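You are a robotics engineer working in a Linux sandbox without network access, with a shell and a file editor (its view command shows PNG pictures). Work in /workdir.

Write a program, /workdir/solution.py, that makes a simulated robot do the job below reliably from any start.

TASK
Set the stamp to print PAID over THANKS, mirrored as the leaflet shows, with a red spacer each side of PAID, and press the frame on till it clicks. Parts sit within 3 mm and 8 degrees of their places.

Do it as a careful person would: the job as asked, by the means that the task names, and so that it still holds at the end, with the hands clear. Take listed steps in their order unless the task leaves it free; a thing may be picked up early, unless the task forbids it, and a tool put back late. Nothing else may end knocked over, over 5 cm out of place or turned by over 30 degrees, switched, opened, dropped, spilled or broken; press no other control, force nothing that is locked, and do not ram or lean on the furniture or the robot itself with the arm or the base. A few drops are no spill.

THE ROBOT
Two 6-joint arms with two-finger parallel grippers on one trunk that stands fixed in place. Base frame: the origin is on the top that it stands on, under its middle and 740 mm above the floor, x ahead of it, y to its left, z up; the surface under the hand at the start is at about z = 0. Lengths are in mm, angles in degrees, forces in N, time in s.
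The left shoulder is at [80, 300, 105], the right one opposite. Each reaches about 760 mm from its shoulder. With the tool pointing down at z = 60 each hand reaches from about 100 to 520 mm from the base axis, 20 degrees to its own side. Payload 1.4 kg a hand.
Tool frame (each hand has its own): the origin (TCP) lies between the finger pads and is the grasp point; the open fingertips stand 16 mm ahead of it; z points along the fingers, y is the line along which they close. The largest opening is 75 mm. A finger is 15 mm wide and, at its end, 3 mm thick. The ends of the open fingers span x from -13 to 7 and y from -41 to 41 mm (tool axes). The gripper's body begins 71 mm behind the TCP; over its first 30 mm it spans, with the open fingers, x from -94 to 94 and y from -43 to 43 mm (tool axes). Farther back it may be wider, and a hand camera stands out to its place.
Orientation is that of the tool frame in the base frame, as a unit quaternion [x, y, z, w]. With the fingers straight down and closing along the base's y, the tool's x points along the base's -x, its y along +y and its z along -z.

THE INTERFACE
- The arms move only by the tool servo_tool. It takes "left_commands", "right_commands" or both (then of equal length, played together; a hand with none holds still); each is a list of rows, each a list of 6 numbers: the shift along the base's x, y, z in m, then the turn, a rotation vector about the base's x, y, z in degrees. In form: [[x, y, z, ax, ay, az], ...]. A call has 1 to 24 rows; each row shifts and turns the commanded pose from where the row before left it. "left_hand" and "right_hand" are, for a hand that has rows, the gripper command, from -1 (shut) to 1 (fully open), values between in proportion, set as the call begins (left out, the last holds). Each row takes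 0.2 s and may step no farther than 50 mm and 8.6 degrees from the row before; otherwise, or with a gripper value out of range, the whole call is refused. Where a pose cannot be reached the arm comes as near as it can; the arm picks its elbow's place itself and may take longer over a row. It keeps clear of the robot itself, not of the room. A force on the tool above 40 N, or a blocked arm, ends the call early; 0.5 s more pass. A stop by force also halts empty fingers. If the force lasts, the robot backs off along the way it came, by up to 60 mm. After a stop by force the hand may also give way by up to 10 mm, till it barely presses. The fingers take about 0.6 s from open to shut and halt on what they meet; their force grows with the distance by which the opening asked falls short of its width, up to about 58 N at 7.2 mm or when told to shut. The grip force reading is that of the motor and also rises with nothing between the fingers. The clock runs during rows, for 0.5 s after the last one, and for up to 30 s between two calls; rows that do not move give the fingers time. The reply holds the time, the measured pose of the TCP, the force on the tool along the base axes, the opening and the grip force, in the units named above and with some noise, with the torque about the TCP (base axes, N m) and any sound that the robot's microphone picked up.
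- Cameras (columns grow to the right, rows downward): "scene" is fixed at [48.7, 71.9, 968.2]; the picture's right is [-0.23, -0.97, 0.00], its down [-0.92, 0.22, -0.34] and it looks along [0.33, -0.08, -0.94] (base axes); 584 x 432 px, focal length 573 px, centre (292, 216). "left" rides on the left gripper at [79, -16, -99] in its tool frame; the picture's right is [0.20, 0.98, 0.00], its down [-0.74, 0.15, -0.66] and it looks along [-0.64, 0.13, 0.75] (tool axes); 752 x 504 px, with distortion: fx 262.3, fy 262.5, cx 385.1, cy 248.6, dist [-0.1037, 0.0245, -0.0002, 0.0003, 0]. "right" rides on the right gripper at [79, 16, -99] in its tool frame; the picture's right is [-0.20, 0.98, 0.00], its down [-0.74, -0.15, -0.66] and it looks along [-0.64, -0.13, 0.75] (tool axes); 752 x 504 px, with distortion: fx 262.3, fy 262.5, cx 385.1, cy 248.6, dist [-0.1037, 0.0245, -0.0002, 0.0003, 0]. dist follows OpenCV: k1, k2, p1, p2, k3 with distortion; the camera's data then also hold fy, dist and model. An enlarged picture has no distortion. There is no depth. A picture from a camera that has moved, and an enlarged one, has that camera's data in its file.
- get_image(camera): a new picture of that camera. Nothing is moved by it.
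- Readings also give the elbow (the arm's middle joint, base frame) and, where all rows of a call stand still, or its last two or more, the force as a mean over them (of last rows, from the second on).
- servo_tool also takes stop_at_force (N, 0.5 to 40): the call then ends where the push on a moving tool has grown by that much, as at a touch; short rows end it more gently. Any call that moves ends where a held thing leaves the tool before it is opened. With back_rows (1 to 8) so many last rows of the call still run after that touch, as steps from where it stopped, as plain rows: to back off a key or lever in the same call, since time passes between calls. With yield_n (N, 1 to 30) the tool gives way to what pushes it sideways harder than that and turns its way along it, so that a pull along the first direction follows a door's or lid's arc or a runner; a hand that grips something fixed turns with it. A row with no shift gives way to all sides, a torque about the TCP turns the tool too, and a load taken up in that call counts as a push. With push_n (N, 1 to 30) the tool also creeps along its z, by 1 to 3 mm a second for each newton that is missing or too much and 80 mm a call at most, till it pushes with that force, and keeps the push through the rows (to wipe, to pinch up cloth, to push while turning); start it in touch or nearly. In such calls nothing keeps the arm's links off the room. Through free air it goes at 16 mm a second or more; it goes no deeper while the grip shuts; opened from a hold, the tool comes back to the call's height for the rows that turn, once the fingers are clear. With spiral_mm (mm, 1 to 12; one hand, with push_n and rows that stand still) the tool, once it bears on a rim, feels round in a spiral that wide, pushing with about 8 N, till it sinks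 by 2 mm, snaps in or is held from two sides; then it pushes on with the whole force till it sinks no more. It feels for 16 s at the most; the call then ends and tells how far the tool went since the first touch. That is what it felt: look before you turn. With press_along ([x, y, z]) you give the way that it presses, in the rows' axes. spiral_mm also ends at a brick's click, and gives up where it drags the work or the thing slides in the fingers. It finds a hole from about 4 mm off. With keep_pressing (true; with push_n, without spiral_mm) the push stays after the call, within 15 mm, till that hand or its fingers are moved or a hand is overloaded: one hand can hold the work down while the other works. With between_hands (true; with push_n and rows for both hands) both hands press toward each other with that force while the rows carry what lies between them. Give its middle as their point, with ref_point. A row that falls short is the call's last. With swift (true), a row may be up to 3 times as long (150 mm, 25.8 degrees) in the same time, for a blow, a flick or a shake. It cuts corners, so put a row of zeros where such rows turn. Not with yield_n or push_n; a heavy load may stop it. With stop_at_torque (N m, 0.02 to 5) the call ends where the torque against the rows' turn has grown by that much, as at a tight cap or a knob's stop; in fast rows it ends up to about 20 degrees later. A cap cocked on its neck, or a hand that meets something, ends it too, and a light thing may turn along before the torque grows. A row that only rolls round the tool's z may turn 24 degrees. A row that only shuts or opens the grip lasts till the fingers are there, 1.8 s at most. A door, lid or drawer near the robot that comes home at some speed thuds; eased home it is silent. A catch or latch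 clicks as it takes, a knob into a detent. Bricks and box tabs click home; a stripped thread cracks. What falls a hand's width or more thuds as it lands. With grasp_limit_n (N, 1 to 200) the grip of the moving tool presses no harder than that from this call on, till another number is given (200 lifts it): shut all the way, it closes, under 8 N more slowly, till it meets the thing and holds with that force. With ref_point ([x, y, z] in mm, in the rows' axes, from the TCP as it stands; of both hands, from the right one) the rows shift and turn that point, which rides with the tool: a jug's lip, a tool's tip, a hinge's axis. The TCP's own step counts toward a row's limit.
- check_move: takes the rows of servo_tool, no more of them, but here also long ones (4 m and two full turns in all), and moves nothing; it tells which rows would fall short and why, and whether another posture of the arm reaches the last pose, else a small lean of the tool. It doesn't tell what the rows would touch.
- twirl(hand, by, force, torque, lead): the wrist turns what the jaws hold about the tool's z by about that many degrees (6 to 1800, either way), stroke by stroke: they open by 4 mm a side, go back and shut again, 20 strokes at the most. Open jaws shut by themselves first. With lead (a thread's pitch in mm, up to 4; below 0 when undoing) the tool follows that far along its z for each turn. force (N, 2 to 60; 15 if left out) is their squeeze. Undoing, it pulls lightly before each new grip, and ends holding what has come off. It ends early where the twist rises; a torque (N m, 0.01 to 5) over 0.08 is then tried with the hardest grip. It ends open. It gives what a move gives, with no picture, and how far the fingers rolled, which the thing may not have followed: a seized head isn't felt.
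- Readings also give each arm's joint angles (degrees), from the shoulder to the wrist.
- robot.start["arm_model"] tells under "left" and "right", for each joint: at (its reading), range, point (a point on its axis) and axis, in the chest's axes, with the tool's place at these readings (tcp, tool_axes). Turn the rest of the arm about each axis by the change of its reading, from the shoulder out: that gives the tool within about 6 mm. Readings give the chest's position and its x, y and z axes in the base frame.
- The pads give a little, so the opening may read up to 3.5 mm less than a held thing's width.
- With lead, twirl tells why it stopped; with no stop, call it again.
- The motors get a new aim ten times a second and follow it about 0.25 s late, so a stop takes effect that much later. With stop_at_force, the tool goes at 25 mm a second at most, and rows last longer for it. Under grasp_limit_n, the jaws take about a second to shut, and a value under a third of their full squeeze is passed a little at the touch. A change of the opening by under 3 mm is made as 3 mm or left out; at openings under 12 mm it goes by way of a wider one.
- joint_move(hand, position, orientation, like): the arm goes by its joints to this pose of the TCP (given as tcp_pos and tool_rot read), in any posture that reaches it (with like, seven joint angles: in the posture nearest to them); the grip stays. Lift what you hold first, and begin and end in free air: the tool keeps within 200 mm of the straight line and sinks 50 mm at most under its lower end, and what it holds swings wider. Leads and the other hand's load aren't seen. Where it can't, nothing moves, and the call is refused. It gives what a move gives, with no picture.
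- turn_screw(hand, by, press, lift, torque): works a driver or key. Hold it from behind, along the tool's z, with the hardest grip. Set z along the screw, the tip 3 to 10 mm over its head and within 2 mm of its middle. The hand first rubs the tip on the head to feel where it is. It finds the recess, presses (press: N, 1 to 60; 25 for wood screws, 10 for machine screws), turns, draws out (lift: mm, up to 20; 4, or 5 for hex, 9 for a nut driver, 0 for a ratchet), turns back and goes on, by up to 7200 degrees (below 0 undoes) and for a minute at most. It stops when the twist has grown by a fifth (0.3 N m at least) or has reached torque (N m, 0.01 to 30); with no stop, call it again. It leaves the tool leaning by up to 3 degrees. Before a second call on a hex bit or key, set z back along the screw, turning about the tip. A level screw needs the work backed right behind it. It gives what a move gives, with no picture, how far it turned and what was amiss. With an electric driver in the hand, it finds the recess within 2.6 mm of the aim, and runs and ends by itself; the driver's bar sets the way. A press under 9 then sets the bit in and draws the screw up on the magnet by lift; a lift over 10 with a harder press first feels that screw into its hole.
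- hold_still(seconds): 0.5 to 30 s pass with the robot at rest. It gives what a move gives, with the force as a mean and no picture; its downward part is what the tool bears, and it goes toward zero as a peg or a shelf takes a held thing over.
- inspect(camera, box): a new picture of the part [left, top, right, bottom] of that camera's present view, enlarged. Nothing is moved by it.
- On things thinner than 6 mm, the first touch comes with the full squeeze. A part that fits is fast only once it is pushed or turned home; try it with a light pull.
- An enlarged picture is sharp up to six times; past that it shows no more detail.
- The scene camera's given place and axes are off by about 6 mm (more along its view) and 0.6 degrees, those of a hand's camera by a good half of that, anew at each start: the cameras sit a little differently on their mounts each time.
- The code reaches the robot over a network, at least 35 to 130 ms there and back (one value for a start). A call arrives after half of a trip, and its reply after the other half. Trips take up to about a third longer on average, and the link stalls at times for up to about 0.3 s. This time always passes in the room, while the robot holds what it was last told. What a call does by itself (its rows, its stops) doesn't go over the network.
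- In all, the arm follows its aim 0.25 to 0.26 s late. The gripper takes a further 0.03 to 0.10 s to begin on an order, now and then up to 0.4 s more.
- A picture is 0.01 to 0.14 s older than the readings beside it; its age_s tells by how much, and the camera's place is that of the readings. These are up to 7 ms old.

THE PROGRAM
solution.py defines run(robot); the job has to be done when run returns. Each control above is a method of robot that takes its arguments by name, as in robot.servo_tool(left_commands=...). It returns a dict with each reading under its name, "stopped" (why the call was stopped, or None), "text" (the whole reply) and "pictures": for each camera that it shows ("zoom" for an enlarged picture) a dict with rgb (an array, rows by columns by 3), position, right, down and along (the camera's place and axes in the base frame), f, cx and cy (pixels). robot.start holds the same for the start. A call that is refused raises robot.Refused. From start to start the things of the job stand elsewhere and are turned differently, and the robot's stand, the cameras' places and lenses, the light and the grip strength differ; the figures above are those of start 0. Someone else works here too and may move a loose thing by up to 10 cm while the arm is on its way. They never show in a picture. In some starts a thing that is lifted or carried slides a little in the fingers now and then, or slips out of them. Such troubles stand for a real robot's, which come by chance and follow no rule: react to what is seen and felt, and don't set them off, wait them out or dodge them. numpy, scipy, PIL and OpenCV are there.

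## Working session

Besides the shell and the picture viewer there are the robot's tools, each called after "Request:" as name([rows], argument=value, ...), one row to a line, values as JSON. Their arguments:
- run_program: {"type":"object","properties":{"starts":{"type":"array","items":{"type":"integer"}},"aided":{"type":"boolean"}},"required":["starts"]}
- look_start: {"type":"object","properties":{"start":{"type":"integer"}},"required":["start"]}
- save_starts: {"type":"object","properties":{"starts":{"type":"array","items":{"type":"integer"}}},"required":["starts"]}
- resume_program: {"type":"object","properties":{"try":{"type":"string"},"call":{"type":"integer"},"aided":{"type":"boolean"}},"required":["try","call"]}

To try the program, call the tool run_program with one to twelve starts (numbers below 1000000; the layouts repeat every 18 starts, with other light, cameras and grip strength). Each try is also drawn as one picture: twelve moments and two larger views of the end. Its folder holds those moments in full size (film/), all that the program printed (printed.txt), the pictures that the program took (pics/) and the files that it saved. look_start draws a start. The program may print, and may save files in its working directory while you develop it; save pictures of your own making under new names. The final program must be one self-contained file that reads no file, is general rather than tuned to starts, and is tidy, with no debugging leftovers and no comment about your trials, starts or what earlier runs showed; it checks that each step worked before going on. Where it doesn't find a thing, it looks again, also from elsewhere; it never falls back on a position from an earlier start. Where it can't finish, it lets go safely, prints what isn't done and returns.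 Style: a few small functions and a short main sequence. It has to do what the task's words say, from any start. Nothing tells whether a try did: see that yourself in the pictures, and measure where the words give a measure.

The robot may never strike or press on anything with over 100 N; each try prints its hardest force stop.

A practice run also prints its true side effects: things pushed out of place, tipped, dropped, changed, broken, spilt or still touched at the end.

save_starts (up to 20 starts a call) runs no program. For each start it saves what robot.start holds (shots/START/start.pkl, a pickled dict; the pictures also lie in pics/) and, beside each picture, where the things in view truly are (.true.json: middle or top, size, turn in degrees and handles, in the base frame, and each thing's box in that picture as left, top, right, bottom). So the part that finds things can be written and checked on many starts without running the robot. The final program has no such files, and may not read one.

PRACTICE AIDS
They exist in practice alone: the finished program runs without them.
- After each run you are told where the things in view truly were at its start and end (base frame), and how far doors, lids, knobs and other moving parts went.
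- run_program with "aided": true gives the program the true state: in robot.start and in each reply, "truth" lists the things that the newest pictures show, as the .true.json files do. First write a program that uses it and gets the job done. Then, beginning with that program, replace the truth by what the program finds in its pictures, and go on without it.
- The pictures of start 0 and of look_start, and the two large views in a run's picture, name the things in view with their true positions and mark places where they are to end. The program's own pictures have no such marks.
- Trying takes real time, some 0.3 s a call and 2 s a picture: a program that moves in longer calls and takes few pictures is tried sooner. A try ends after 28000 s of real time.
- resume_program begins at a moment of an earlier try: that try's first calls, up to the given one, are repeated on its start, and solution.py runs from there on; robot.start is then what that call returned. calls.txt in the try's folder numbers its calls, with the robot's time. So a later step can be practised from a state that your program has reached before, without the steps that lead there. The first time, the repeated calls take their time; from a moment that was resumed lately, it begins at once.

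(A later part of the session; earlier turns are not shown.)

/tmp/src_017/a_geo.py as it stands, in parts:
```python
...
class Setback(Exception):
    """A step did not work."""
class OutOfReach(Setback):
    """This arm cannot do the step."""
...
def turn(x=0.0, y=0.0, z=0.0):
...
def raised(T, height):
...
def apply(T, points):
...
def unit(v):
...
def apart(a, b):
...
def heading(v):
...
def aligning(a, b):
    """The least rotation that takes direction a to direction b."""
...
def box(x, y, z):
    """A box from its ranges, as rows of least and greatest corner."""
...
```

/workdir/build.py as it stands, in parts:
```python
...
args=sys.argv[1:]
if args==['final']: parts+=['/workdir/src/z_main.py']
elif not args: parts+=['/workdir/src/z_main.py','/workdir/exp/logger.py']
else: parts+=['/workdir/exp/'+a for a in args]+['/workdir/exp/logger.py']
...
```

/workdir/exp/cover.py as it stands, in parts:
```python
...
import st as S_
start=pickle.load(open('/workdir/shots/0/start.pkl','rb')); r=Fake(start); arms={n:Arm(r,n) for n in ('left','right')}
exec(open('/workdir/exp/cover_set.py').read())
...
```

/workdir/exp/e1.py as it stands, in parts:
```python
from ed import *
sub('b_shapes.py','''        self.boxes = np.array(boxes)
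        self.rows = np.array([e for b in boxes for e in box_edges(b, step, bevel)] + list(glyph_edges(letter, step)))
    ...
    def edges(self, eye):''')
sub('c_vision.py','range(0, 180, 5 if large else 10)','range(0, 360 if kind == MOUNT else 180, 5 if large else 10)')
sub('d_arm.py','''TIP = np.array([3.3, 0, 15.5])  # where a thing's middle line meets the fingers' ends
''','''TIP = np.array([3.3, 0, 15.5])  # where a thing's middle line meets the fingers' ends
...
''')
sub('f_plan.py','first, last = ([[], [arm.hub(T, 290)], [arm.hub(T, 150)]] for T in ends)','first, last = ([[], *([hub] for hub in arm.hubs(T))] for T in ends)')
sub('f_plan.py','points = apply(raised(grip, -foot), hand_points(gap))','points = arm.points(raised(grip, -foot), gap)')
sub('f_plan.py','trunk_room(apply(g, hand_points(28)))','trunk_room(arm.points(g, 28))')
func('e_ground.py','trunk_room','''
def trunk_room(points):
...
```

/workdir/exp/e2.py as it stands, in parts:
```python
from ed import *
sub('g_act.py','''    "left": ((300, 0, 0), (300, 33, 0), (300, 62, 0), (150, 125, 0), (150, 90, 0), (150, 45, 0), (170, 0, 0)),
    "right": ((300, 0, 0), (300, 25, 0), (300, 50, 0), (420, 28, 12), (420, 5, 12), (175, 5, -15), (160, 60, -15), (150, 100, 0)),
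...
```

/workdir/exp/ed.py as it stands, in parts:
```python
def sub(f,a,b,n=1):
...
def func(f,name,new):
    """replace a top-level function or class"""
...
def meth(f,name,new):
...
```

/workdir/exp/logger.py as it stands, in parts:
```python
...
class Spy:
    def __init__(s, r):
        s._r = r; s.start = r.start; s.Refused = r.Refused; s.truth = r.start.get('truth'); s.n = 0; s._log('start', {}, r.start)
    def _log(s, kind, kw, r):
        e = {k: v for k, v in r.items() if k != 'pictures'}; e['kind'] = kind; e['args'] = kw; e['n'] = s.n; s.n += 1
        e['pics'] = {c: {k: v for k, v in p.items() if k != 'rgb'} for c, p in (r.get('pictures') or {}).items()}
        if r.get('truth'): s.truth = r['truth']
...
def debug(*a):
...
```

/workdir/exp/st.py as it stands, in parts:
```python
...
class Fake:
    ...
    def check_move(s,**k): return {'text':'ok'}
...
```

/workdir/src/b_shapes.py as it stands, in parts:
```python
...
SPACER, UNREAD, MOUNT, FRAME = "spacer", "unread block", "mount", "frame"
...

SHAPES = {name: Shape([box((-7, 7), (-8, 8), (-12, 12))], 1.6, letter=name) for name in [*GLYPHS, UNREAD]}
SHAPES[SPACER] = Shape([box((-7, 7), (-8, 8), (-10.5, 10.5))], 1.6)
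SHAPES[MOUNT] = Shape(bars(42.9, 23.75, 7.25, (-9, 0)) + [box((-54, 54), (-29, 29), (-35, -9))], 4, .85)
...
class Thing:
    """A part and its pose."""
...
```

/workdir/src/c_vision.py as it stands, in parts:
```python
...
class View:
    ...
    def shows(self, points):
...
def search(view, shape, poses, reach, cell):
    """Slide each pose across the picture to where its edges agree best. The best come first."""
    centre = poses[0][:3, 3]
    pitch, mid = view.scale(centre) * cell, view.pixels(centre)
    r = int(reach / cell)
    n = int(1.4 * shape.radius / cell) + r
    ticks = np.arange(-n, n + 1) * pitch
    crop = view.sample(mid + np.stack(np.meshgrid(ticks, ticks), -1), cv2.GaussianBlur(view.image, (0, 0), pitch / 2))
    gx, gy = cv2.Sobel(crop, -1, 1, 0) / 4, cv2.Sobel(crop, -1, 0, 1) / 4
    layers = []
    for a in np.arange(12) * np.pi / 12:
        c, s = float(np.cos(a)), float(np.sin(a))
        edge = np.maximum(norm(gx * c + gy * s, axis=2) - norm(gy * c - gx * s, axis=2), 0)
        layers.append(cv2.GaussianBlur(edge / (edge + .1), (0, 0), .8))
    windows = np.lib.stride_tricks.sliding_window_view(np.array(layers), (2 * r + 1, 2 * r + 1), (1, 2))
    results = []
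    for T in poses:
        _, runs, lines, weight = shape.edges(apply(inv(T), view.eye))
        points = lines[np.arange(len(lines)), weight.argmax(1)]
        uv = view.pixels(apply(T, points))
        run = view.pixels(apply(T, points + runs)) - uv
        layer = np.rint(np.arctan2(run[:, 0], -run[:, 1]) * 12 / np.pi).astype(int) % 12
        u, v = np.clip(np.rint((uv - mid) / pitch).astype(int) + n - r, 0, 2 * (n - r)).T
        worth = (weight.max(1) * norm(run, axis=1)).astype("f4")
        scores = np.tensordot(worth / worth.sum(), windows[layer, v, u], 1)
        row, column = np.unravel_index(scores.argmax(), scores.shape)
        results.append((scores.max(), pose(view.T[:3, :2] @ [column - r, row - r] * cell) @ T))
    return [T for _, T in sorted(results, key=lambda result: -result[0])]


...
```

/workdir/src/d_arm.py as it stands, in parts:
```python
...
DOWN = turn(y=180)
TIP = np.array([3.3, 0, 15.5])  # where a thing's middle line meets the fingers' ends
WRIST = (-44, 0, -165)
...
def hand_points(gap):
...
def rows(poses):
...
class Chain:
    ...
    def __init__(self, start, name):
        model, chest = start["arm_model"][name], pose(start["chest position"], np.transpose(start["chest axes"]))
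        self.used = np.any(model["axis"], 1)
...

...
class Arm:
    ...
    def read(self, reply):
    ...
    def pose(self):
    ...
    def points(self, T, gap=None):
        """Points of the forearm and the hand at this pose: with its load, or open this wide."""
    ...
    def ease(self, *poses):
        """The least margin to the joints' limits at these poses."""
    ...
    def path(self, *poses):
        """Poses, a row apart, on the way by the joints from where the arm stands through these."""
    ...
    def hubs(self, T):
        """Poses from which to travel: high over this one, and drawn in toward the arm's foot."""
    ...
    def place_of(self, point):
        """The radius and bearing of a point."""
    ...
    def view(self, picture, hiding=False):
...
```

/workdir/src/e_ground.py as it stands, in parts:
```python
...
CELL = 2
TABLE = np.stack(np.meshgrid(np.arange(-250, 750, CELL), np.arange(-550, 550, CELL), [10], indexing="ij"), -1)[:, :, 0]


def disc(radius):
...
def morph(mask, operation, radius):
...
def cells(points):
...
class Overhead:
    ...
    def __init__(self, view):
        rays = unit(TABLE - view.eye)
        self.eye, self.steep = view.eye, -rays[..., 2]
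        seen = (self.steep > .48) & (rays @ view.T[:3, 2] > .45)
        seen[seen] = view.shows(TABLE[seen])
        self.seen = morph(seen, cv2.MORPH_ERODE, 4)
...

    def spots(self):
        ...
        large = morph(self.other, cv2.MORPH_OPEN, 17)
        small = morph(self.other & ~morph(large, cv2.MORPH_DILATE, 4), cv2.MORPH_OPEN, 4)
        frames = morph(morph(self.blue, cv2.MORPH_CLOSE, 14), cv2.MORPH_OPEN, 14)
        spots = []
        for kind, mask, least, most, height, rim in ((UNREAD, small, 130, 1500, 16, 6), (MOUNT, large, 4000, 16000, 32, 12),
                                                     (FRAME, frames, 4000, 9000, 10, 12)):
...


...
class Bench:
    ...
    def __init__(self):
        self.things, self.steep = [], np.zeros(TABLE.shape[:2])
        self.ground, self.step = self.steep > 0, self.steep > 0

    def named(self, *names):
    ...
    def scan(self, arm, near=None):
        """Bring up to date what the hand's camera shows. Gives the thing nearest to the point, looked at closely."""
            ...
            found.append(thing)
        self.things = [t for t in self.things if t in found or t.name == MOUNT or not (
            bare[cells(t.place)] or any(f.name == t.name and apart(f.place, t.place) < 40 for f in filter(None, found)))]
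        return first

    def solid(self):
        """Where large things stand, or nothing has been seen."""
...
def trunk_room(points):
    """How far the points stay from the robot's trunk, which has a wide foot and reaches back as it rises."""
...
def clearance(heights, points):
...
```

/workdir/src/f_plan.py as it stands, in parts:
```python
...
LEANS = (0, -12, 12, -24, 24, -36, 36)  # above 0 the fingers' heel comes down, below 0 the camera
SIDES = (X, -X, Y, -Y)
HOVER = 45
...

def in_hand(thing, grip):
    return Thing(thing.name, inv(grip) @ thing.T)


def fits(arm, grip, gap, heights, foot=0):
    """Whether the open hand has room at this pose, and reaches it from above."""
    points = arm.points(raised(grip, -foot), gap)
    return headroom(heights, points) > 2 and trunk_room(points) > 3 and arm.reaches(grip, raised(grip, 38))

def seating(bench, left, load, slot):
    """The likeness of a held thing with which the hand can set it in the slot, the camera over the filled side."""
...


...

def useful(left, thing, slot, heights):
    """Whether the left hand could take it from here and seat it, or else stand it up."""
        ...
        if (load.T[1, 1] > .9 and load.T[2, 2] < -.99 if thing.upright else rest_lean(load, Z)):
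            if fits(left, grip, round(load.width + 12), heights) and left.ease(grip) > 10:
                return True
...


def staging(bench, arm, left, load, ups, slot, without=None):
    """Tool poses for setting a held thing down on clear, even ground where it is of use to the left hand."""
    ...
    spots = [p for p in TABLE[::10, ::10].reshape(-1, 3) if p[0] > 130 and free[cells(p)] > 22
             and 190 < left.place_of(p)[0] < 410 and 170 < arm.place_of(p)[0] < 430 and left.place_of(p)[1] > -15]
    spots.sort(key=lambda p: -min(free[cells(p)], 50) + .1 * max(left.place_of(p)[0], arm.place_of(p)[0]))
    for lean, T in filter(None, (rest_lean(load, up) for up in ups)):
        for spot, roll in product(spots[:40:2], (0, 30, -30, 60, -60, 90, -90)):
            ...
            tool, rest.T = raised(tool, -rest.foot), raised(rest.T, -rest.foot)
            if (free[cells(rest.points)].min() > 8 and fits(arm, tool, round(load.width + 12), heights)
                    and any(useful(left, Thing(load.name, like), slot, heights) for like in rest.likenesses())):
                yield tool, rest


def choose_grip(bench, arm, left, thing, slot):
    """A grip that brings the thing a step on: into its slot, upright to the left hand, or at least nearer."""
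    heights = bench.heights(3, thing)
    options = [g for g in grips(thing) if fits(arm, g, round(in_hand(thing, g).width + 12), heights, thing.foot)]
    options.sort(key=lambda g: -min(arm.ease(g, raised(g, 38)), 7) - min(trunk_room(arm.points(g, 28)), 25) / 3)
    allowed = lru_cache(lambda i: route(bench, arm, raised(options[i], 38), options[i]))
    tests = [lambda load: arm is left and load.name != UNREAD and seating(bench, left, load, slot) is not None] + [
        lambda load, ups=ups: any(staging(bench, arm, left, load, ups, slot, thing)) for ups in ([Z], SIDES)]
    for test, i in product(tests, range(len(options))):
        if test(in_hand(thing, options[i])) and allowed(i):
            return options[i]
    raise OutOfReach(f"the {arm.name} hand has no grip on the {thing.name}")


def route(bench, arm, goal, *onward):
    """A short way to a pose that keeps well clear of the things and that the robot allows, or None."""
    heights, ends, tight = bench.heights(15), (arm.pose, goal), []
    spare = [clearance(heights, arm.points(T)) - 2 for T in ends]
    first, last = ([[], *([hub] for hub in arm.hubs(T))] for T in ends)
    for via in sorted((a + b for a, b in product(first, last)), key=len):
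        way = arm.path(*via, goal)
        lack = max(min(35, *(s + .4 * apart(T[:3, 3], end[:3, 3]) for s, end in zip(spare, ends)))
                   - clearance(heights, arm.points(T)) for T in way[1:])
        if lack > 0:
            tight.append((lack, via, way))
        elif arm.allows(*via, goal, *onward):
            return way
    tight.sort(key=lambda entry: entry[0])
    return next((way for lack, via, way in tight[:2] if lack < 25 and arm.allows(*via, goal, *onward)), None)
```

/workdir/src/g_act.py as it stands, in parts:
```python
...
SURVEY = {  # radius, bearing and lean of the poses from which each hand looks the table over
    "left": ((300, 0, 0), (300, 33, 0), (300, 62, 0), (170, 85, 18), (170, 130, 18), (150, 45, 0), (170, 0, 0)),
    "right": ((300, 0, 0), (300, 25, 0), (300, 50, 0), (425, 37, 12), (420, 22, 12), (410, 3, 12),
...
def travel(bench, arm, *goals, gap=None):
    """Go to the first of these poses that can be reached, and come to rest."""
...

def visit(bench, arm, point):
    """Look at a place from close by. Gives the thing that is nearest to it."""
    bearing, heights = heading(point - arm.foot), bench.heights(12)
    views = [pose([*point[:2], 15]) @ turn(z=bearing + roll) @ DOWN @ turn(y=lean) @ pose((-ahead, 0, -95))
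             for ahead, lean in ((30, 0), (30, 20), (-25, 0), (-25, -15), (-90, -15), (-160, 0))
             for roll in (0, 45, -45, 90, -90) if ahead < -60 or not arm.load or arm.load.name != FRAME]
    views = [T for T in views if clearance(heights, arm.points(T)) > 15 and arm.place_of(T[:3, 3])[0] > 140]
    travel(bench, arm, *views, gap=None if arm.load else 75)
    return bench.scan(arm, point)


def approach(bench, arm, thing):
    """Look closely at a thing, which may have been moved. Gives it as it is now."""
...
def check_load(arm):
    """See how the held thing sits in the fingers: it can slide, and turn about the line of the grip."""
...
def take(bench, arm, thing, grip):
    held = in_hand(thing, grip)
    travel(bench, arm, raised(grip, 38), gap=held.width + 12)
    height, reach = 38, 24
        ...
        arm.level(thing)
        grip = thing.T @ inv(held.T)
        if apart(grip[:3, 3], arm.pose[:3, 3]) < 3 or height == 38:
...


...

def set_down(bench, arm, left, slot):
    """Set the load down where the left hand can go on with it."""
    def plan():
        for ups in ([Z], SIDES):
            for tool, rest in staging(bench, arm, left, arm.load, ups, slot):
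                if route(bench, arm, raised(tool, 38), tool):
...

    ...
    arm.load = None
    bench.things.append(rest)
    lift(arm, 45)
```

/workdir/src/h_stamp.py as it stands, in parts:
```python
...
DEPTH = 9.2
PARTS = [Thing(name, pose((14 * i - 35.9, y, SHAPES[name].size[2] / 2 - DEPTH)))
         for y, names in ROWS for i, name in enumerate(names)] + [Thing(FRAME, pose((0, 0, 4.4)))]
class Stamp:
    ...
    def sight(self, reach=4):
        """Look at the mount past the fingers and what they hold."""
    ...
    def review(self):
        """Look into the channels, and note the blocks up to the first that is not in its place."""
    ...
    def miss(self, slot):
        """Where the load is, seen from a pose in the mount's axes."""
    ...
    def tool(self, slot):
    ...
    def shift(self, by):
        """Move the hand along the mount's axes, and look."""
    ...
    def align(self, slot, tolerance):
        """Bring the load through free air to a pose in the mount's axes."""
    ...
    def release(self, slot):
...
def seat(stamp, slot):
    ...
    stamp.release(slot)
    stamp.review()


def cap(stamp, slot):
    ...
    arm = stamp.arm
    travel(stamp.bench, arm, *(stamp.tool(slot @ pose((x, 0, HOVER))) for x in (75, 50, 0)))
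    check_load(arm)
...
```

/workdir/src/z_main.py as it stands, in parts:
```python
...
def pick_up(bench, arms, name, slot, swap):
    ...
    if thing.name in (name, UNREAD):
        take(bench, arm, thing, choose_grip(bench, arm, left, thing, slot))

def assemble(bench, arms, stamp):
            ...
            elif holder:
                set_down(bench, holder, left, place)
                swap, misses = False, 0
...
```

View /workdir/pics/m.png

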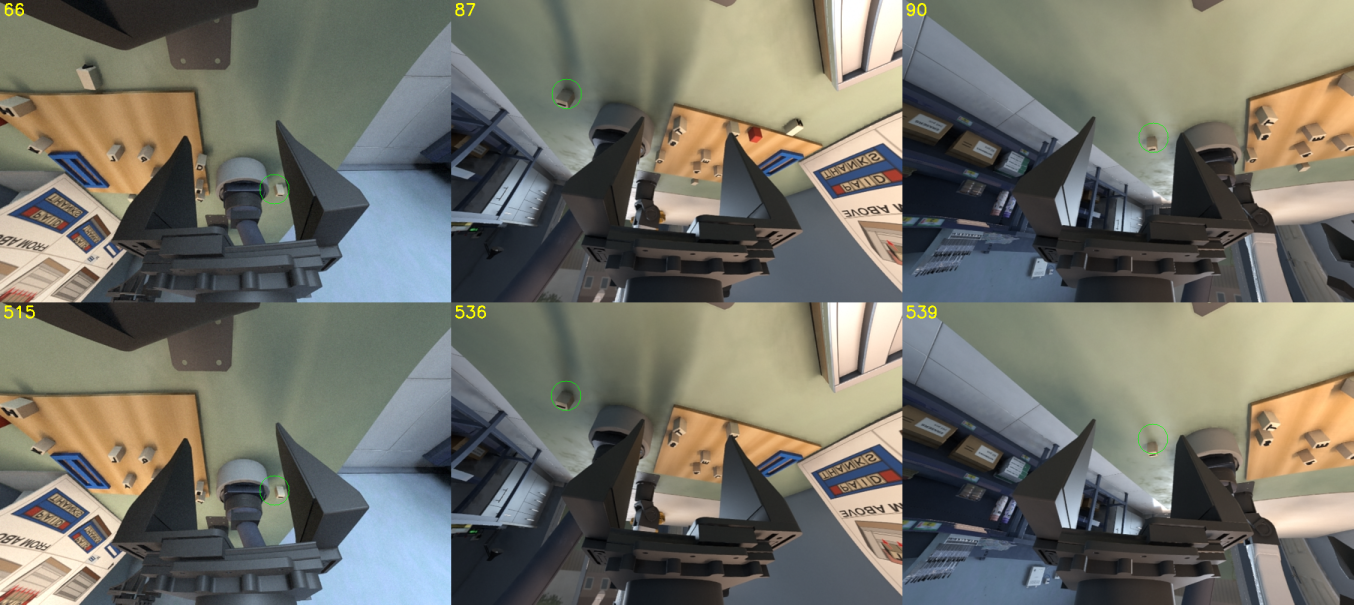

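```bash
cd /workdir/exp && cat > e3.py <<'E'
from ed import *
sub('b_shapes.py','box((-7, 7), (-8, 8), (-12, 12))','box((-7, 7), (-7.6, 7.6), (-12, 12))')
sub('b_shapes.py','box((-7, 7), (-8, 8), (-10.5, 10.5))','box((-7, 7), (-7.6, 7.6), (-10.5, 10.5))')
sub('c_vision.py','''        worth = (weight.max(1) * norm(run, axis=1)).astype("f4")
        scores = np.tensordot(worth / worth.sum(),''','''        worth = (weight.max(1) * norm(run, axis=1) * (.05 + view.shows(apply(T, points)))).astype("f4")
        scores = np.tensordot(worth / worth.sum(),''')
sub('e_ground.py','''indexing="ij"), -1)[:, :, 0]
''','''indexing="ij"), -1)[:, :, 0]
PLATES = (abs(abs(TABLE[..., :2] - (60, 0)) - (0, 300)) < (44, 108)).all(-1)  # on which the arms stand
''')
sub('e_ground.py','(rays @ view.T[:3, 2] > .45)\n','(rays @ view.T[:3, 2] > .45) & ~PLATES\n')
sub('e_ground.py','''        small = morph(self.other & ~morph(large, cv2.MORPH_DILATE, 4), cv2.MORPH_OPEN, 4)
        frames = morph(morph(self.blue, cv2.MORPH_CLOSE, 14), cv2.MORPH_OPEN, 14)
''','''        frames = morph(morph(self.blue, cv2.MORPH_CLOSE, 14), cv2.MORPH_OPEN, 14)
        small = morph(self.other & ~morph(large | frames, cv2.MORPH_DILATE, 4), cv2.MORPH_OPEN, 4)
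''')
sub('e_ground.py','''        self.things, self.steep = [], np.zeros(TABLE.shape[:2])
''','''        self.things, self.tried, self.steep = [], [], np.zeros(TABLE.shape[:2])  # tried: where blocks were laid down
''')
sub('e_ground.py','''        self.things = [t for t in self.things if t in found or t.name == MOUNT or not (
            bare[cells(t.place)] or any(f.name == t.name and apart(f.place, t.place) < 40 for f in filter(None, found)))]
''','''        self.things = [t for t in self.things if t in found or t.name == MOUNT or not (
            bare[cells(t.place)] or any(f.name == t.name and apart(f.place, t.place) < 40 for f in filter(None, found)))]
        for large in self.named(MOUNT, FRAME):
            self.things = [t for t in self.things if t.name or (abs(apply(inv(large.T), t.place))[:2] > (58, 36)).any()]
''')
meth('d_arm.py','allows','''
    def objection(self, *poses):
        """What the robot has against going through these poses, if anything."""
        way = self.path(*poses)
        way = [way[i] for i in np.unique(np.linspace(0, len(way) - 1, 25).round().astype(int))]
        return self.robot.check_move(**{f"{self.name}_commands": rows(way).tolist()})["text"].partition("fall short")[2]
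''')
func('f_plan.py','grips','''
def grips(thing, cants=(0,)):
    """Tool poses that take the thing across two faces, the most upright first. A cant tips the hand sideways."""
    for lean, cant, axis, sense in product(LEANS, cants, (1,) if thing.name == FRAME else (1, 0, 2), (1, -1)):
        across = sense * thing.T[:3, axis]
        if abs(across[2]) < .5:
            standing = thing.name != FRAME and abs(thing.T[2, 2]) > .7
            tips = (13 if standing else 2 if thing.name == FRAME else 4 + abs(cant) / 5) + 7 * np.sin(np.radians(abs(lean)))
            along = unit(np.cross(across, -Z))
            yield (pose([*thing.place[:2], thing.foot + tips], np.c_[along, across, np.cross(along, across)])
                   @ pose((standing * np.clip(lean / 6, -4, 0), 0, 0)) @ turn(x=cant) @ turn(y=lean) @ pose(-TIP))
''')
func('f_plan.py','in_hand','''
def in_hand(thing, grip):
    """The thing in the tool's axes, once the fingers have squared it up."""
    T = inv(grip) @ thing.T
    across = T[:3, abs(T[1, :3]).argmax()]
    return Thing(thing.name, pose(T[:3, 3] * (1, 0, 1), aligning(across * np.sign(across[1]), Y) @ T[:3, :3]))
''')
sub('f_plan.py','''def seating(''','''def easy(arm, grip):
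    """Whether a pose is well within the joints' limits, with the camera and the wrist well away from the arm's foot."""
    camera, wrist = (arm.place_of(p)[0] for p in apply(grip, [arm.camera[:3, 3], WRIST]))
    return camera > 115 and wrist > 165 and arm.ease(grip) > 10


def seating(''')
sub('f_plan.py','if fits(left, grip, round(load.width + 12), heights) and left.ease(grip) > 10:','if easy(left, grip) and fits(left, grip, round(load.width + 12), heights):')
sub('f_plan.py','def useful(left, thing, slot, heights):','def useful(left, thing, heights):')
sub('f_plan.py','useful(left, Thing(load.name, like), slot, heights)','useful(left, Thing(load.name, like), heights)')
sub('f_plan.py','def staging(bench, arm, left, load, ups, slot, without=None):','def staging(bench, arm, left, load, ups, without=None):')
sub('f_plan.py','''             and 190 < left.place_of(p)[0] < 410 and 170 < arm.place_of(p)[0] < 430 and left.place_of(p)[1] > -15]
''','''             and 190 < left.place_of(p)[0] < 410 and 170 < arm.place_of(p)[0] < 430 and left.place_of(p)[1] > -15
             and all(apart(p, tried) > 30 for tried in bench.tried[-3:])]
''')
sub('f_plan.py','''            if (free[cells(rest.points)].min() > 8 and fits(''','''            if (free[cells(rest.points)].min() > 8 and easy(arm, tool) and fits(''') if 0 else None
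func('f_plan.py','choose_grip','''
def choose_grip(bench, arm, left, thing, slot):
    """A grip that brings the thing a step on: into its slot, upright to the left hand, or at least nearer."""
    heights = bench.heights(3, thing)
    tests = [lambda load: arm is left and load.name != UNREAD and seating(bench, left, load, slot) is not None] + [
        lambda load, ups=ups: any(staging(bench, arm, left, load, ups, thing)) for ups in ([Z], SIDES)]
    for cants in ((0,), (15, -15))[:1 if thing.name == FRAME else 2]:
        options = [g for g in grips(thing, cants) if fits(arm, g, round(in_hand(thing, g).width + 12), heights, thing.foot)]
        options.sort(key=lambda g: -min(arm.ease(g, raised(g, 38)), 7) - min(trunk_room(arm.points(g, 28)), 25) / 3)
        allowed = lru_cache(lambda i: route(bench, arm, raised(options[i], 38), options[i]))
        for test, i in product(tests, range(len(options))):
            if allowed(i) and test(in_hand(thing, options[i])):
                return options[i]
    raise OutOfReach(f"the {arm.name} hand has no grip on the {thing.name}")
''')
sub('f_plan.py','if allowed(i) and test(in_hand(thing, options[i])):','if test(in_hand(thing, options[i])) and allowed(i):')
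func('f_plan.py','route','''
def route(bench, arm, goal, *onward):
    """A short way to a pose that keeps well clear of the things and that the robot allows, or None."""
    heights, ends = bench.heights(15), (arm.pose, goal)
    spare = [clearance(heights, arm.points(T)) - 2 for T in ends]

    def ways():
        tight, (first, last) = [], ([[], *([hub] for hub in arm.hubs(T))] for T in ends)
        for via in sorted((a + b for a, b in product(first, last)), key=len):
            way = arm.path(*via, goal)
            lack = max(min(35, *(s + .4 * apart(T[:3, 3], end[:3, 3]) for s, end in zip(spare, ends)))
                       - clearance(heights, arm.points(T)) for T in way[1:])
            if lack <= 0:
                yield via, way
            elif lack < 25:
                tight.append((lack, via, way))
        yield from (entry[1:] for entry in sorted(tight, key=lambda entry: entry[0])[:2])

    for via, way in ways():
        objection = arm.objection(*via, goal, *onward)
        if not objection or "no clear posture" in objection:
            return None if objection else way
    return None
''')
sub('g_act.py','(170, 85, 18), (170, 130, 18), (150, 45, 0)','(170, 85, 18), (230, 135, 0), (150, 45, 0)')
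func('g_act.py','visit','''
def visit(bench, arm, point):
    """Look at a place from close by. Gives the thing that is nearest to it."""
    bearing, heights = heading(point - arm.foot), bench.heights(12)
    asides = (95, -95) if arm.load and arm.load.name == FRAME else (0,)
    views = [pose([*point[:2], 15]) @ turn(z=bearing + roll) @ DOWN @ turn(y=lean) @ pose((-ahead, aside, -95))
             for ahead, lean in ((30, 0), (30, 20), (-25, 0), (-25, -15), (-60, -15), (-60, 0))
             for roll, aside in product((0, 45, -45, 90, -90), asides)]
    views = [T for T in views if clearance(heights, arm.points(T)) > 15 and arm.place_of(T[:3, 3])[0] > 135]
    travel(bench, arm, *views, gap=None if arm.load else 75)
    return bench.scan(arm, point)
''')
sub('g_act.py','((30, 0), (30, 20), (-25, 0), (-25, -15), (-60, -15), (-60, 0))','((30, 0), (30, 20), (-25, 0), (-25, -15), (-60, -15), (-60, 0))')
sub('g_act.py','''    held = in_hand(thing, grip)
    travel''','''    held, relation = in_hand(thing, grip), inv(thing.T) @ grip
    travel''')
sub('g_act.py','grip = thing.T @ inv(held.T)','grip = thing.T @ relation')
sub('g_act.py','def set_down(bench, arm, left, slot):','def set_down(bench, arm, left):')
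sub('g_act.py','staging(bench, arm, left, arm.load, ups, slot)','staging(bench, arm, left, arm.load, ups)')
sub('g_act.py','''    bench.things.append(rest)
''','''    bench.things.append(rest)
    bench.tried += [rest.place.copy()] * (abs(rest.T[2, 2]) < .5)
''')
sub('z_main.py','set_down(bench, holder, left, place)','set_down(bench, holder, left)')
sub('z_main.py','''                stamp.review()
''','''                if len(stamp.parts) < len(PARTS) - 1:
                    stamp.review()
''')
func('h_stamp.py','seat','''
def sink(stamp, slot, height):
    """Lower the load till it is this high over its slot, steering while it is above the rim. Tells how high it ends."""
    for _ in range(7):
        _, y, z = stamp.miss(slot)[:3]
        debug("sink", stamp.miss(slot), stamp.arm.force, round(height, 1))
        if z < height + 1.5:
            break
        stamp.shift((0, -.7 * y * (z > DEPTH - 2), max(height - z, -6) * (stamp.arm.force[2] < 4.5)))
    return stamp.miss(slot)[2]


def close_up(stamp, slot):
    """Slide the load along its row till it meets the neighbour. Gives how far the hand is held back."""
    lag = 0
    for _ in range(7):
        x = stamp.miss(slot)[0]
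        debug("close", stamp.miss(slot), stamp.arm.force, round(lag, 1))
        if x < .8 or lag > 8:
            break
        step = min(x + 2, 6)
        stamp.shift((-step, 0, 0))
        lag += step - (x - stamp.miss(slot)[0])
    return lag


def seat(stamp, slot):
    """Bring the held block down beside its neighbour and up against it. The last of a row has to meet it above the rim."""
    arm, row = stamp.arm, [p.place[0] + 14 for p in stamp.parts if p.place[1] == slot[1, 3]]
    beside = pose((max(row + [slot[0, 3]]) + 4.5, *slot[1:3, 3]))
    travel(stamp.bench, arm, stamp.tool(raised(beside, HOVER)))
    check_load(arm)
    stamp.sight(22)
    stamp.align(raised(beside, 30), (3, 3, 4, 2, 2, 2))
    stamp.align(raised(beside, 13.5), (2, .9, 2.3, 2, 2, 1.5))
    lag = close_up(stamp, slot) if len(row) == 5 else 0
    height = np.clip(2 - apply(slot @ inv(arm.load.T), hand_points(14))[:, 2].min(), 1.5, 4)
    if sink(stamp, slot, height) > 6:
        stamp.shift((lag + 1, 0, 0))
        raise Setback(f"the {arm.load.name} did not enter the channel")
    if len(row) < 5:
        close_up(stamp, slot)
    stamp.release(slot)
    stamp.review()
''')
sub('h_stamp.py','*(stamp.tool(slot @ pose((x, 0, HOVER))) for x in (75, 50, 0)))','*(stamp.tool(slot @ pose((x, y, HOVER))) for x, y in product((10, -20), (85, -85))))')
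# dev: resumed runs
s=open('logger.py').read()
import pickle
st=pickle.load(open('/workdir/shots/0/start.pkl','rb'))
lit={k:st[k] for k in ('arm_model','chest position','chest axes')}
s=s.replace("        s._r = r; s.start = r.start;","        s._r = r; s.start = r.start\n        if 'arm_model' not in r.start or len(r.start.get('pictures', {})) < 3:\n            s.start = {**r.hold_still(seconds=.5), **%r}; s.start['pictures'] = {c: r.get_image(camera=c)['pictures'][c] for c in ('left', 'right')}\n        pass;"%lit).replace("s._log('start', {}, r.start)","s._log('start', {}, s.start)")
open('logger.py','w').write(s)
E
python e3.py && cat > cover_set.py <<'E'
E
python cover.py | grep -v "^right"; cd ..; python build.py; grep -n "take\|SETB" runs/019_start0/dbg.txt | sed -n '22,34p'; sed -n '1368,1380p' runs/019_start0/calls.txt | cut -c1-150
```

```text
left 300 0 0 trunk 335 ease 14 cam r 222 z 210 [ 0. 16. 90. 74. 90.  0.]
left 300 33 0 trunk 229 ease 14 cam r 222 z 210 [33. 16. 90. 74. 90.  0.]
left 300 62 0 trunk 112 ease 14 cam r 222 z 210 [62. 16. 90. 74. 90.  0.]
left 170 85 18 trunk 32 ease 25 cam r 66 z 181 [ 85. -30. 130.  63.  90.   0.]
left 230 135 0 trunk 33 ease 16 cam r 152 z 210 [135.   1. 107.  72.  90.   0.]
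left 150 45 0 trunk 162 ease 13 cam r 73 z 210 [ 45. -17. 123.  75.  90.   0.]
left 170 0 0 trunk 260 ease 15 cam r 93 z 210 [  0. -13. 119.  73.  90.   0.]
[(0, 'P', (489.0, 3.0), np.float64(0.67)), (4, 'A', (494.0, -9.0), np.float64(0.67)), (4, 'spacer', (457.0, 46.0), np.float64(0.67)), (8, 'A', (419.0, 43.0), np.float64(0.67)), (9, 'N', (430.0, 61.0), np.float64(0.67)), (12, 'spacer', (543.0, -70.0), np.float64(0.65)), (14, 'P', (425.0, 52.0), np.float64(0.67))]
1373 lines
269:1164 take right H 407.5 -272.0  19.7 | 1.0
272:1208 take left H 156.9   9.4  13.8 | 1.0
301:1262 take left T 112.0 -51.5  16.7 | 1.0
304:1314 take left T 248.4 309.4  10.8 | 1.0
335:1375 take right frame 455.6 -119.6  15.2 | 1.0
336:1375 SETBACK the right hand has no grip on the frame
337:1382 take left frame 452.6 -134.5  15.5 | 1.0
338:1382 SETBACK the left hand has no grip on the frame
339:1389 take right frame 455.5 -119.1  14.9 | 1.0
340:1389 SETBACK the right hand has no grip on the frame
341:1397 take left frame 453.3 -134.1  15.9 | 1.0
342:1397 SETBACK the left hand has no grip on the frame
343:1404 take right frame 455.1 -119.2  15.1 | 1.0
1368 1256.2 s servo_tool
1369 1256.2 s inspect
1370 1260.0 s check_move
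1371 1263.6 s servo_tool
1372 1263.9 s check_move
1373 1268.5 s servo_tool
1374 1268.5 s get_image
1375 1269.0 s inspect
1376 1270.5 s check_move
1377 1274.9 s servo_tool
1378 1275.2 s check_move
1379 1279.8 s servo_tool
1380 1279.8 s get_image
```

```bash
cd /workdir; wc -l src/*.py solution.py; cat src/h_stamp.py src/z_main.py
```

```text
   101 src/a_geo.py
   116 src/b_shapes.py
   190 src/c_vision.py
   216 src/d_arm.py
   164 src/e_ground.py
   124 src/f_plan.py
   151 src/g_act.py
   174 src/h_stamp.py
    75 src/z_main.py
  1373 solution.py
  2684 total


# ---------------------------------------------------------------- the stamp

ROWS = ((15.5, (SPACER, *"DIAP", SPACER)), (-15.5, "SKNAHT"))  # as seen from above, left to right
DEPTH = 9.2
PARTS = [Thing(name, pose((14 * i - 35.9, y, SHAPES[name].size[2] / 2 - DEPTH)))
         for y, names in ROWS for i, name in enumerate(names)] + [Thing(FRAME, pose((0, 0, 4.4)))]


class Stamp:
    """The mount and the parts that are in it, which are posed in the mount's axes."""

    def __init__(self, bench, arm):
        self.bench, self.arm, self.parts, self.clicked = bench, arm, [], False
        self.mount = Thing(MOUNT, turn(z=heading(bench.named(MOUNT)[0].place - arm.foot)))

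    def note(self, parts):
        self.parts = parts
        self.mount.shape.fill(parts)

    def locate(self):
        """Find the mount anew, with the same end as before for its x."""
        seen = approach(self.bench, self.arm, self.bench.named(MOUNT)[0])
        self.mount.T = max(seen.likenesses(), key=lambda T: T[:3, 0] @ self.mount.T[:3, 0])

    def sight(self, reach=4):
        """Look at the mount past the fingers and what they hold."""
        view, tilt = self.arm.look(self.mount.place, 54 + reach, hiding=True), 2 if reach > 10 else .3
        if not follow(view, self.mount, reach, (10, 10, 10, tilt, tilt, 4)):
            raise Setback("the mount is not where it was")
        if reach > 10:
            self.arm.level(self.mount)
            self.bench.named(MOUNT)[0].T = self.mount.T
        return self.arm.view(view.picture, hiding=True)

    def overlook(self):
        """A view of the whole mount from above."""
        travel(self.bench, self.arm, *(self.mount.T @ pose((x, 0, 66)) @ DOWN @ turn(y=lean)
                                       for lean, x in product((0, 15, -15), (40, 10))), gap=None if self.arm.load else 75)
        return self.sight(22)

    def find(self, view, part):
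        """The block as it stands at or a little beyond its place in the channel, or None."""
        fits = [fit(view, part.shape, self.mount.T @ part.T @ pose((x, 0, 0)), (.6, .4, .25, .15), (3, .3, .02, .02, .02, .02))
                for x in range(0, 11, 2)]
        T, share = max(fits, key=lambda result: result[1])
        if part.name == SPACER:
            likeness = np.mean(view.sample(view.pixels(apply(T, GRID[10:-10, 12:-12] - 2.5 * Z)))[..., 1] > .6)
        else:
            face = view.sample(view.pixels(apply(T, GRID)), ink_map(view, T[:3, 3]))
            likeness = cv2.matchTemplate(face, TEMPLATES[part.name], cv2.TM_CCOEFF_NORMED).max()
        debug("  find", part.name, offset(self.mount.T @ part.T, T)[:2], round(share, 2), round(likeness, 2))
        if share > .4 and likeness > .65:
            return Thing(part.name, pose((apply(inv(self.mount.T), T[:3, 3])[0], *part.place[1:])))

    def review(self):
        """Look into the channels, and note the blocks up to the first that is not in its place."""
        view, parts = self.overlook(), []
        view.screens.append((self.mount.T, self.mount.shape.own_boxes))
        for part in PARTS[:-1]:
            block = self.find(view, part)
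            if block is None:
                break
            parts.append(block)
            view.screens.append((self.mount.T @ block.T, block.shape.boxes))
        self.note(parts)

    def miss(self, slot):
        """Where the load is, seen from a pose in the mount's axes."""
        return offset(self.mount.T @ slot, self.arm.carried().T)

    def tool(self, slot):
        return self.mount.T @ slot @ inv(self.arm.load.T)

    def shift(self, by):
        """Move the hand along the mount's axes, and look."""
        self.arm.move(pose(self.mount.T[:3, :3] @ by) @ self.arm.pose, 3)
        self.sight()

    def align(self, slot, tolerance):
        """Bring the load through free air to a pose in the mount's axes."""
        arm, gain = self.arm, 1
        for _ in range(7):
            arm.move(nudge(arm.carried().T, gain * offset(arm.carried().T, self.mount.T @ slot)) @ inv(arm.load.T), 8)
            self.sight(6)
            debug("align", self.miss(slot), arm.force)
            if (abs(self.miss(slot)) < tolerance).all():
                return
            if self.miss(slot)[2] > 3 and arm.force[2] > 5:
                raise Setback(f"the {arm.load.name} is held up above its place")
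            gain = .75

    def release(self, slot):
        arm = self.arm
        part = Thing(arm.load.name, slot)
        arm.grip(arm.load.width + 8)
        arm.load = None
        self.note(self.parts + [part])
        lift(arm, 45)


def sink(stamp, slot, height):
    """Lower the load till it is this high over its slot, steering while it is above the rim. Tells how high it ends."""
    for _ in range(7):
        _, y, z = stamp.miss(slot)[:3]
        debug("sink", stamp.miss(slot), stamp.arm.force, round(height, 1))
        if z < height + 1.5:
            break
        stamp.shift((0, -.7 * y * (z > DEPTH - 2), max(height - z, -6) * (stamp.arm.force[2] < 4.5)))
    return stamp.miss(slot)[2]


def close_up(stamp, slot):
    """Slide the load along its row till it meets the neighbour. Gives how far the hand is held back."""
    lag = 0
    for _ in range(7):
        x = stamp.miss(slot)[0]
        debug("close", stamp.miss(slot), stamp.arm.force, round(lag, 1))
        if x < .8 or lag > 8:
            break
        step = min(x + 2, 6)
        stamp.shift((-step, 0, 0))
        lag += step - (x - stamp.miss(slot)[0])
    return lag


def seat(stamp, slot):
    """Bring the held block down beside its neighbour and up against it. The last of a row has to meet it above the rim."""
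    arm, row = stamp.arm, [p.place[0] + 14 for p in stamp.parts if p.place[1] == slot[1, 3]]
    beside = pose((max(row + [slot[0, 3]]) + 4.5, *slot[1:3, 3]))
    travel(stamp.bench, arm, stamp.tool(raised(beside, HOVER)))
    check_load(arm)
    stamp.sight(22)
    stamp.align(raised(beside, 30), (3, 3, 4, 2, 2, 2))
    stamp.align(raised(beside, 13.5), (2, .9, 2.3, 2, 2, 1.5))
    lag = close_up(stamp, slot) if len(row) == 5 else 0
    height = np.clip(2 - apply(slot @ inv(arm.load.T), hand_points(14))[:, 2].min(), 1.5, 4)
    if sink(stamp, slot, height) > 6:
        stamp.shift((lag + 1, 0, 0))
        raise Setback(f"the {arm.load.name} did not enter the channel")
    if len(row) < 5:
        close_up(stamp, slot)
    stamp.release(slot)
    stamp.review()


def cap(stamp, slot):
    """Lower the held frame over the blocks and press it home."""
    arm = stamp.arm
    travel(stamp.bench, arm, *(stamp.tool(slot @ pose((x, y, HOVER))) for x, y in product((10, -20), (85, -85))))
    check_load(arm)
    stamp.sight(22)
    middle = np.mean([p.place[0] for p in stamp.parts])
    stamp.align(slot @ pose((middle, 0, 34)), (2, 2, 4, 2, 2, 1.5))
    stamp.align(slot @ pose((middle, 0, 20)), (.7, .6, 2, 1.5, 1.5, .6))
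    for _ in range(12):
        x, y, z = stamp.miss(slot)[:3]
        debug("cap", stamp.miss(slot), arm.force)
        if z < 6:
            break
        stamp.shift((.7 * (middle - x), -.7 * y, -4 * (arm.force[2] < 4)))
    else:
        raise Setback("the frame does not go over the blocks")
    for force in (8, 16, 24, 30):
        reply = arm.play([[0] * 6] * 12, push_n=force, press_along=[0, 0, -1])
        debug("press", force, stamp.miss(slot), arm.force, reply["text"][:600])
        if "click" in reply["text"]:
            stamp.clicked = True
            break
    stamp.release(slot)
    view = stamp.overlook()
    seen = Thing(FRAME, stamp.mount.T @ slot)
    debug("end", follow(view, seen, 5), offset(stamp.mount.T @ slot, seen.T))


# ---------------------------------------------------------------- the job


def look_for(bench, arms, *names):
    """Survey the table anew till such a thing shows."""
    for swing in (0, -10, 10):
        if bench.named(*names):
            return
        bench.things = bench.named(MOUNT)
        park(bench, arms[0])
        for arm in arms[::-1]:
            survey(bench, arm, swing)
        debug("things", *[f"{t.name}{t.place.round().astype(int).tolist()}{'' if t.upright else '*'}" for t in bench.things])
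    if not bench.named(*names):
        raise Lost(f"no {names[0]} is in sight")


def pick_up(bench, arms, name, slot, swap):
    """Take the part, or else a block that has to be stood up to be read."""
    left, right = arms
    look_for(bench, arms, name, *[UNREAD] * (name in GLYPHS))
    thing = min(bench.named(name) or bench.named(UNREAD), key=lambda t: (not t.upright, left.place_of(t.place)[0]))
    arm = left if (left.place_of(thing.place)[0] < max(410, right.place_of(thing.place)[0])) != swap else right
    park(bench, arms[arm is left])
    thing = approach(bench, arm, thing)
    debug("take", arm.name, thing.name, thing.place, round(thing.T[2, 2], 2))
    if thing.name in (name, UNREAD):
        take(bench, arm, thing, choose_grip(bench, arm, left, thing, slot))


def assemble(bench, arms, stamp):
    """Get each part to the left hand, by way of the table if need be, and put it in."""
    (left, right), unsure, swap, misses = arms, True, False, 0
    for _ in range(160):
        try:
            if unsure:
                park(bench, right)
                stamp.locate()
                if len(stamp.parts) < len(PARTS) - 1:
                    stamp.review()
                unsure = False
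            if len(stamp.parts) == len(PARTS):
                return
            part, holder = PARTS[len(stamp.parts)], next((arm for arm in arms if arm.load), None)
            place, ready = stamp.mount.T @ part.T, None
            if left.load and left.load.name == part.name and misses < 3:
                ready = seating(bench, left, left.load, place)
            if ready is not None:
                left.load.T, misses, unsure = ready, misses + 1, True
                (cap if part.name == FRAME else seat)(stamp, part.T)
                swap, misses, unsure = False, 0, False
            elif holder:
                set_down(bench, holder, left)
                swap, misses = False, 0
            else:
                pick_up(bench, arms, part.name, place, swap)
        except Setback as setback:
            swap ^= isinstance(setback, OutOfReach)
            for arm in arms:
                if arm.pose[2, 3] < 85:
                    with suppress(Slip):
                        lift(arm, 40)
    raise Lost("too many steps have failed")


def run(robot):
    arms, bench = [Arm(robot, name) for name in ("left", "right")], Bench()
    for arm in arms:
        calibrate(arm)
        park(bench, arm)
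    look_for(bench, arms, MOUNT)
    assemble(bench, arms, Stamp(bench, arms[0]))
    park(bench, arms[0])
```

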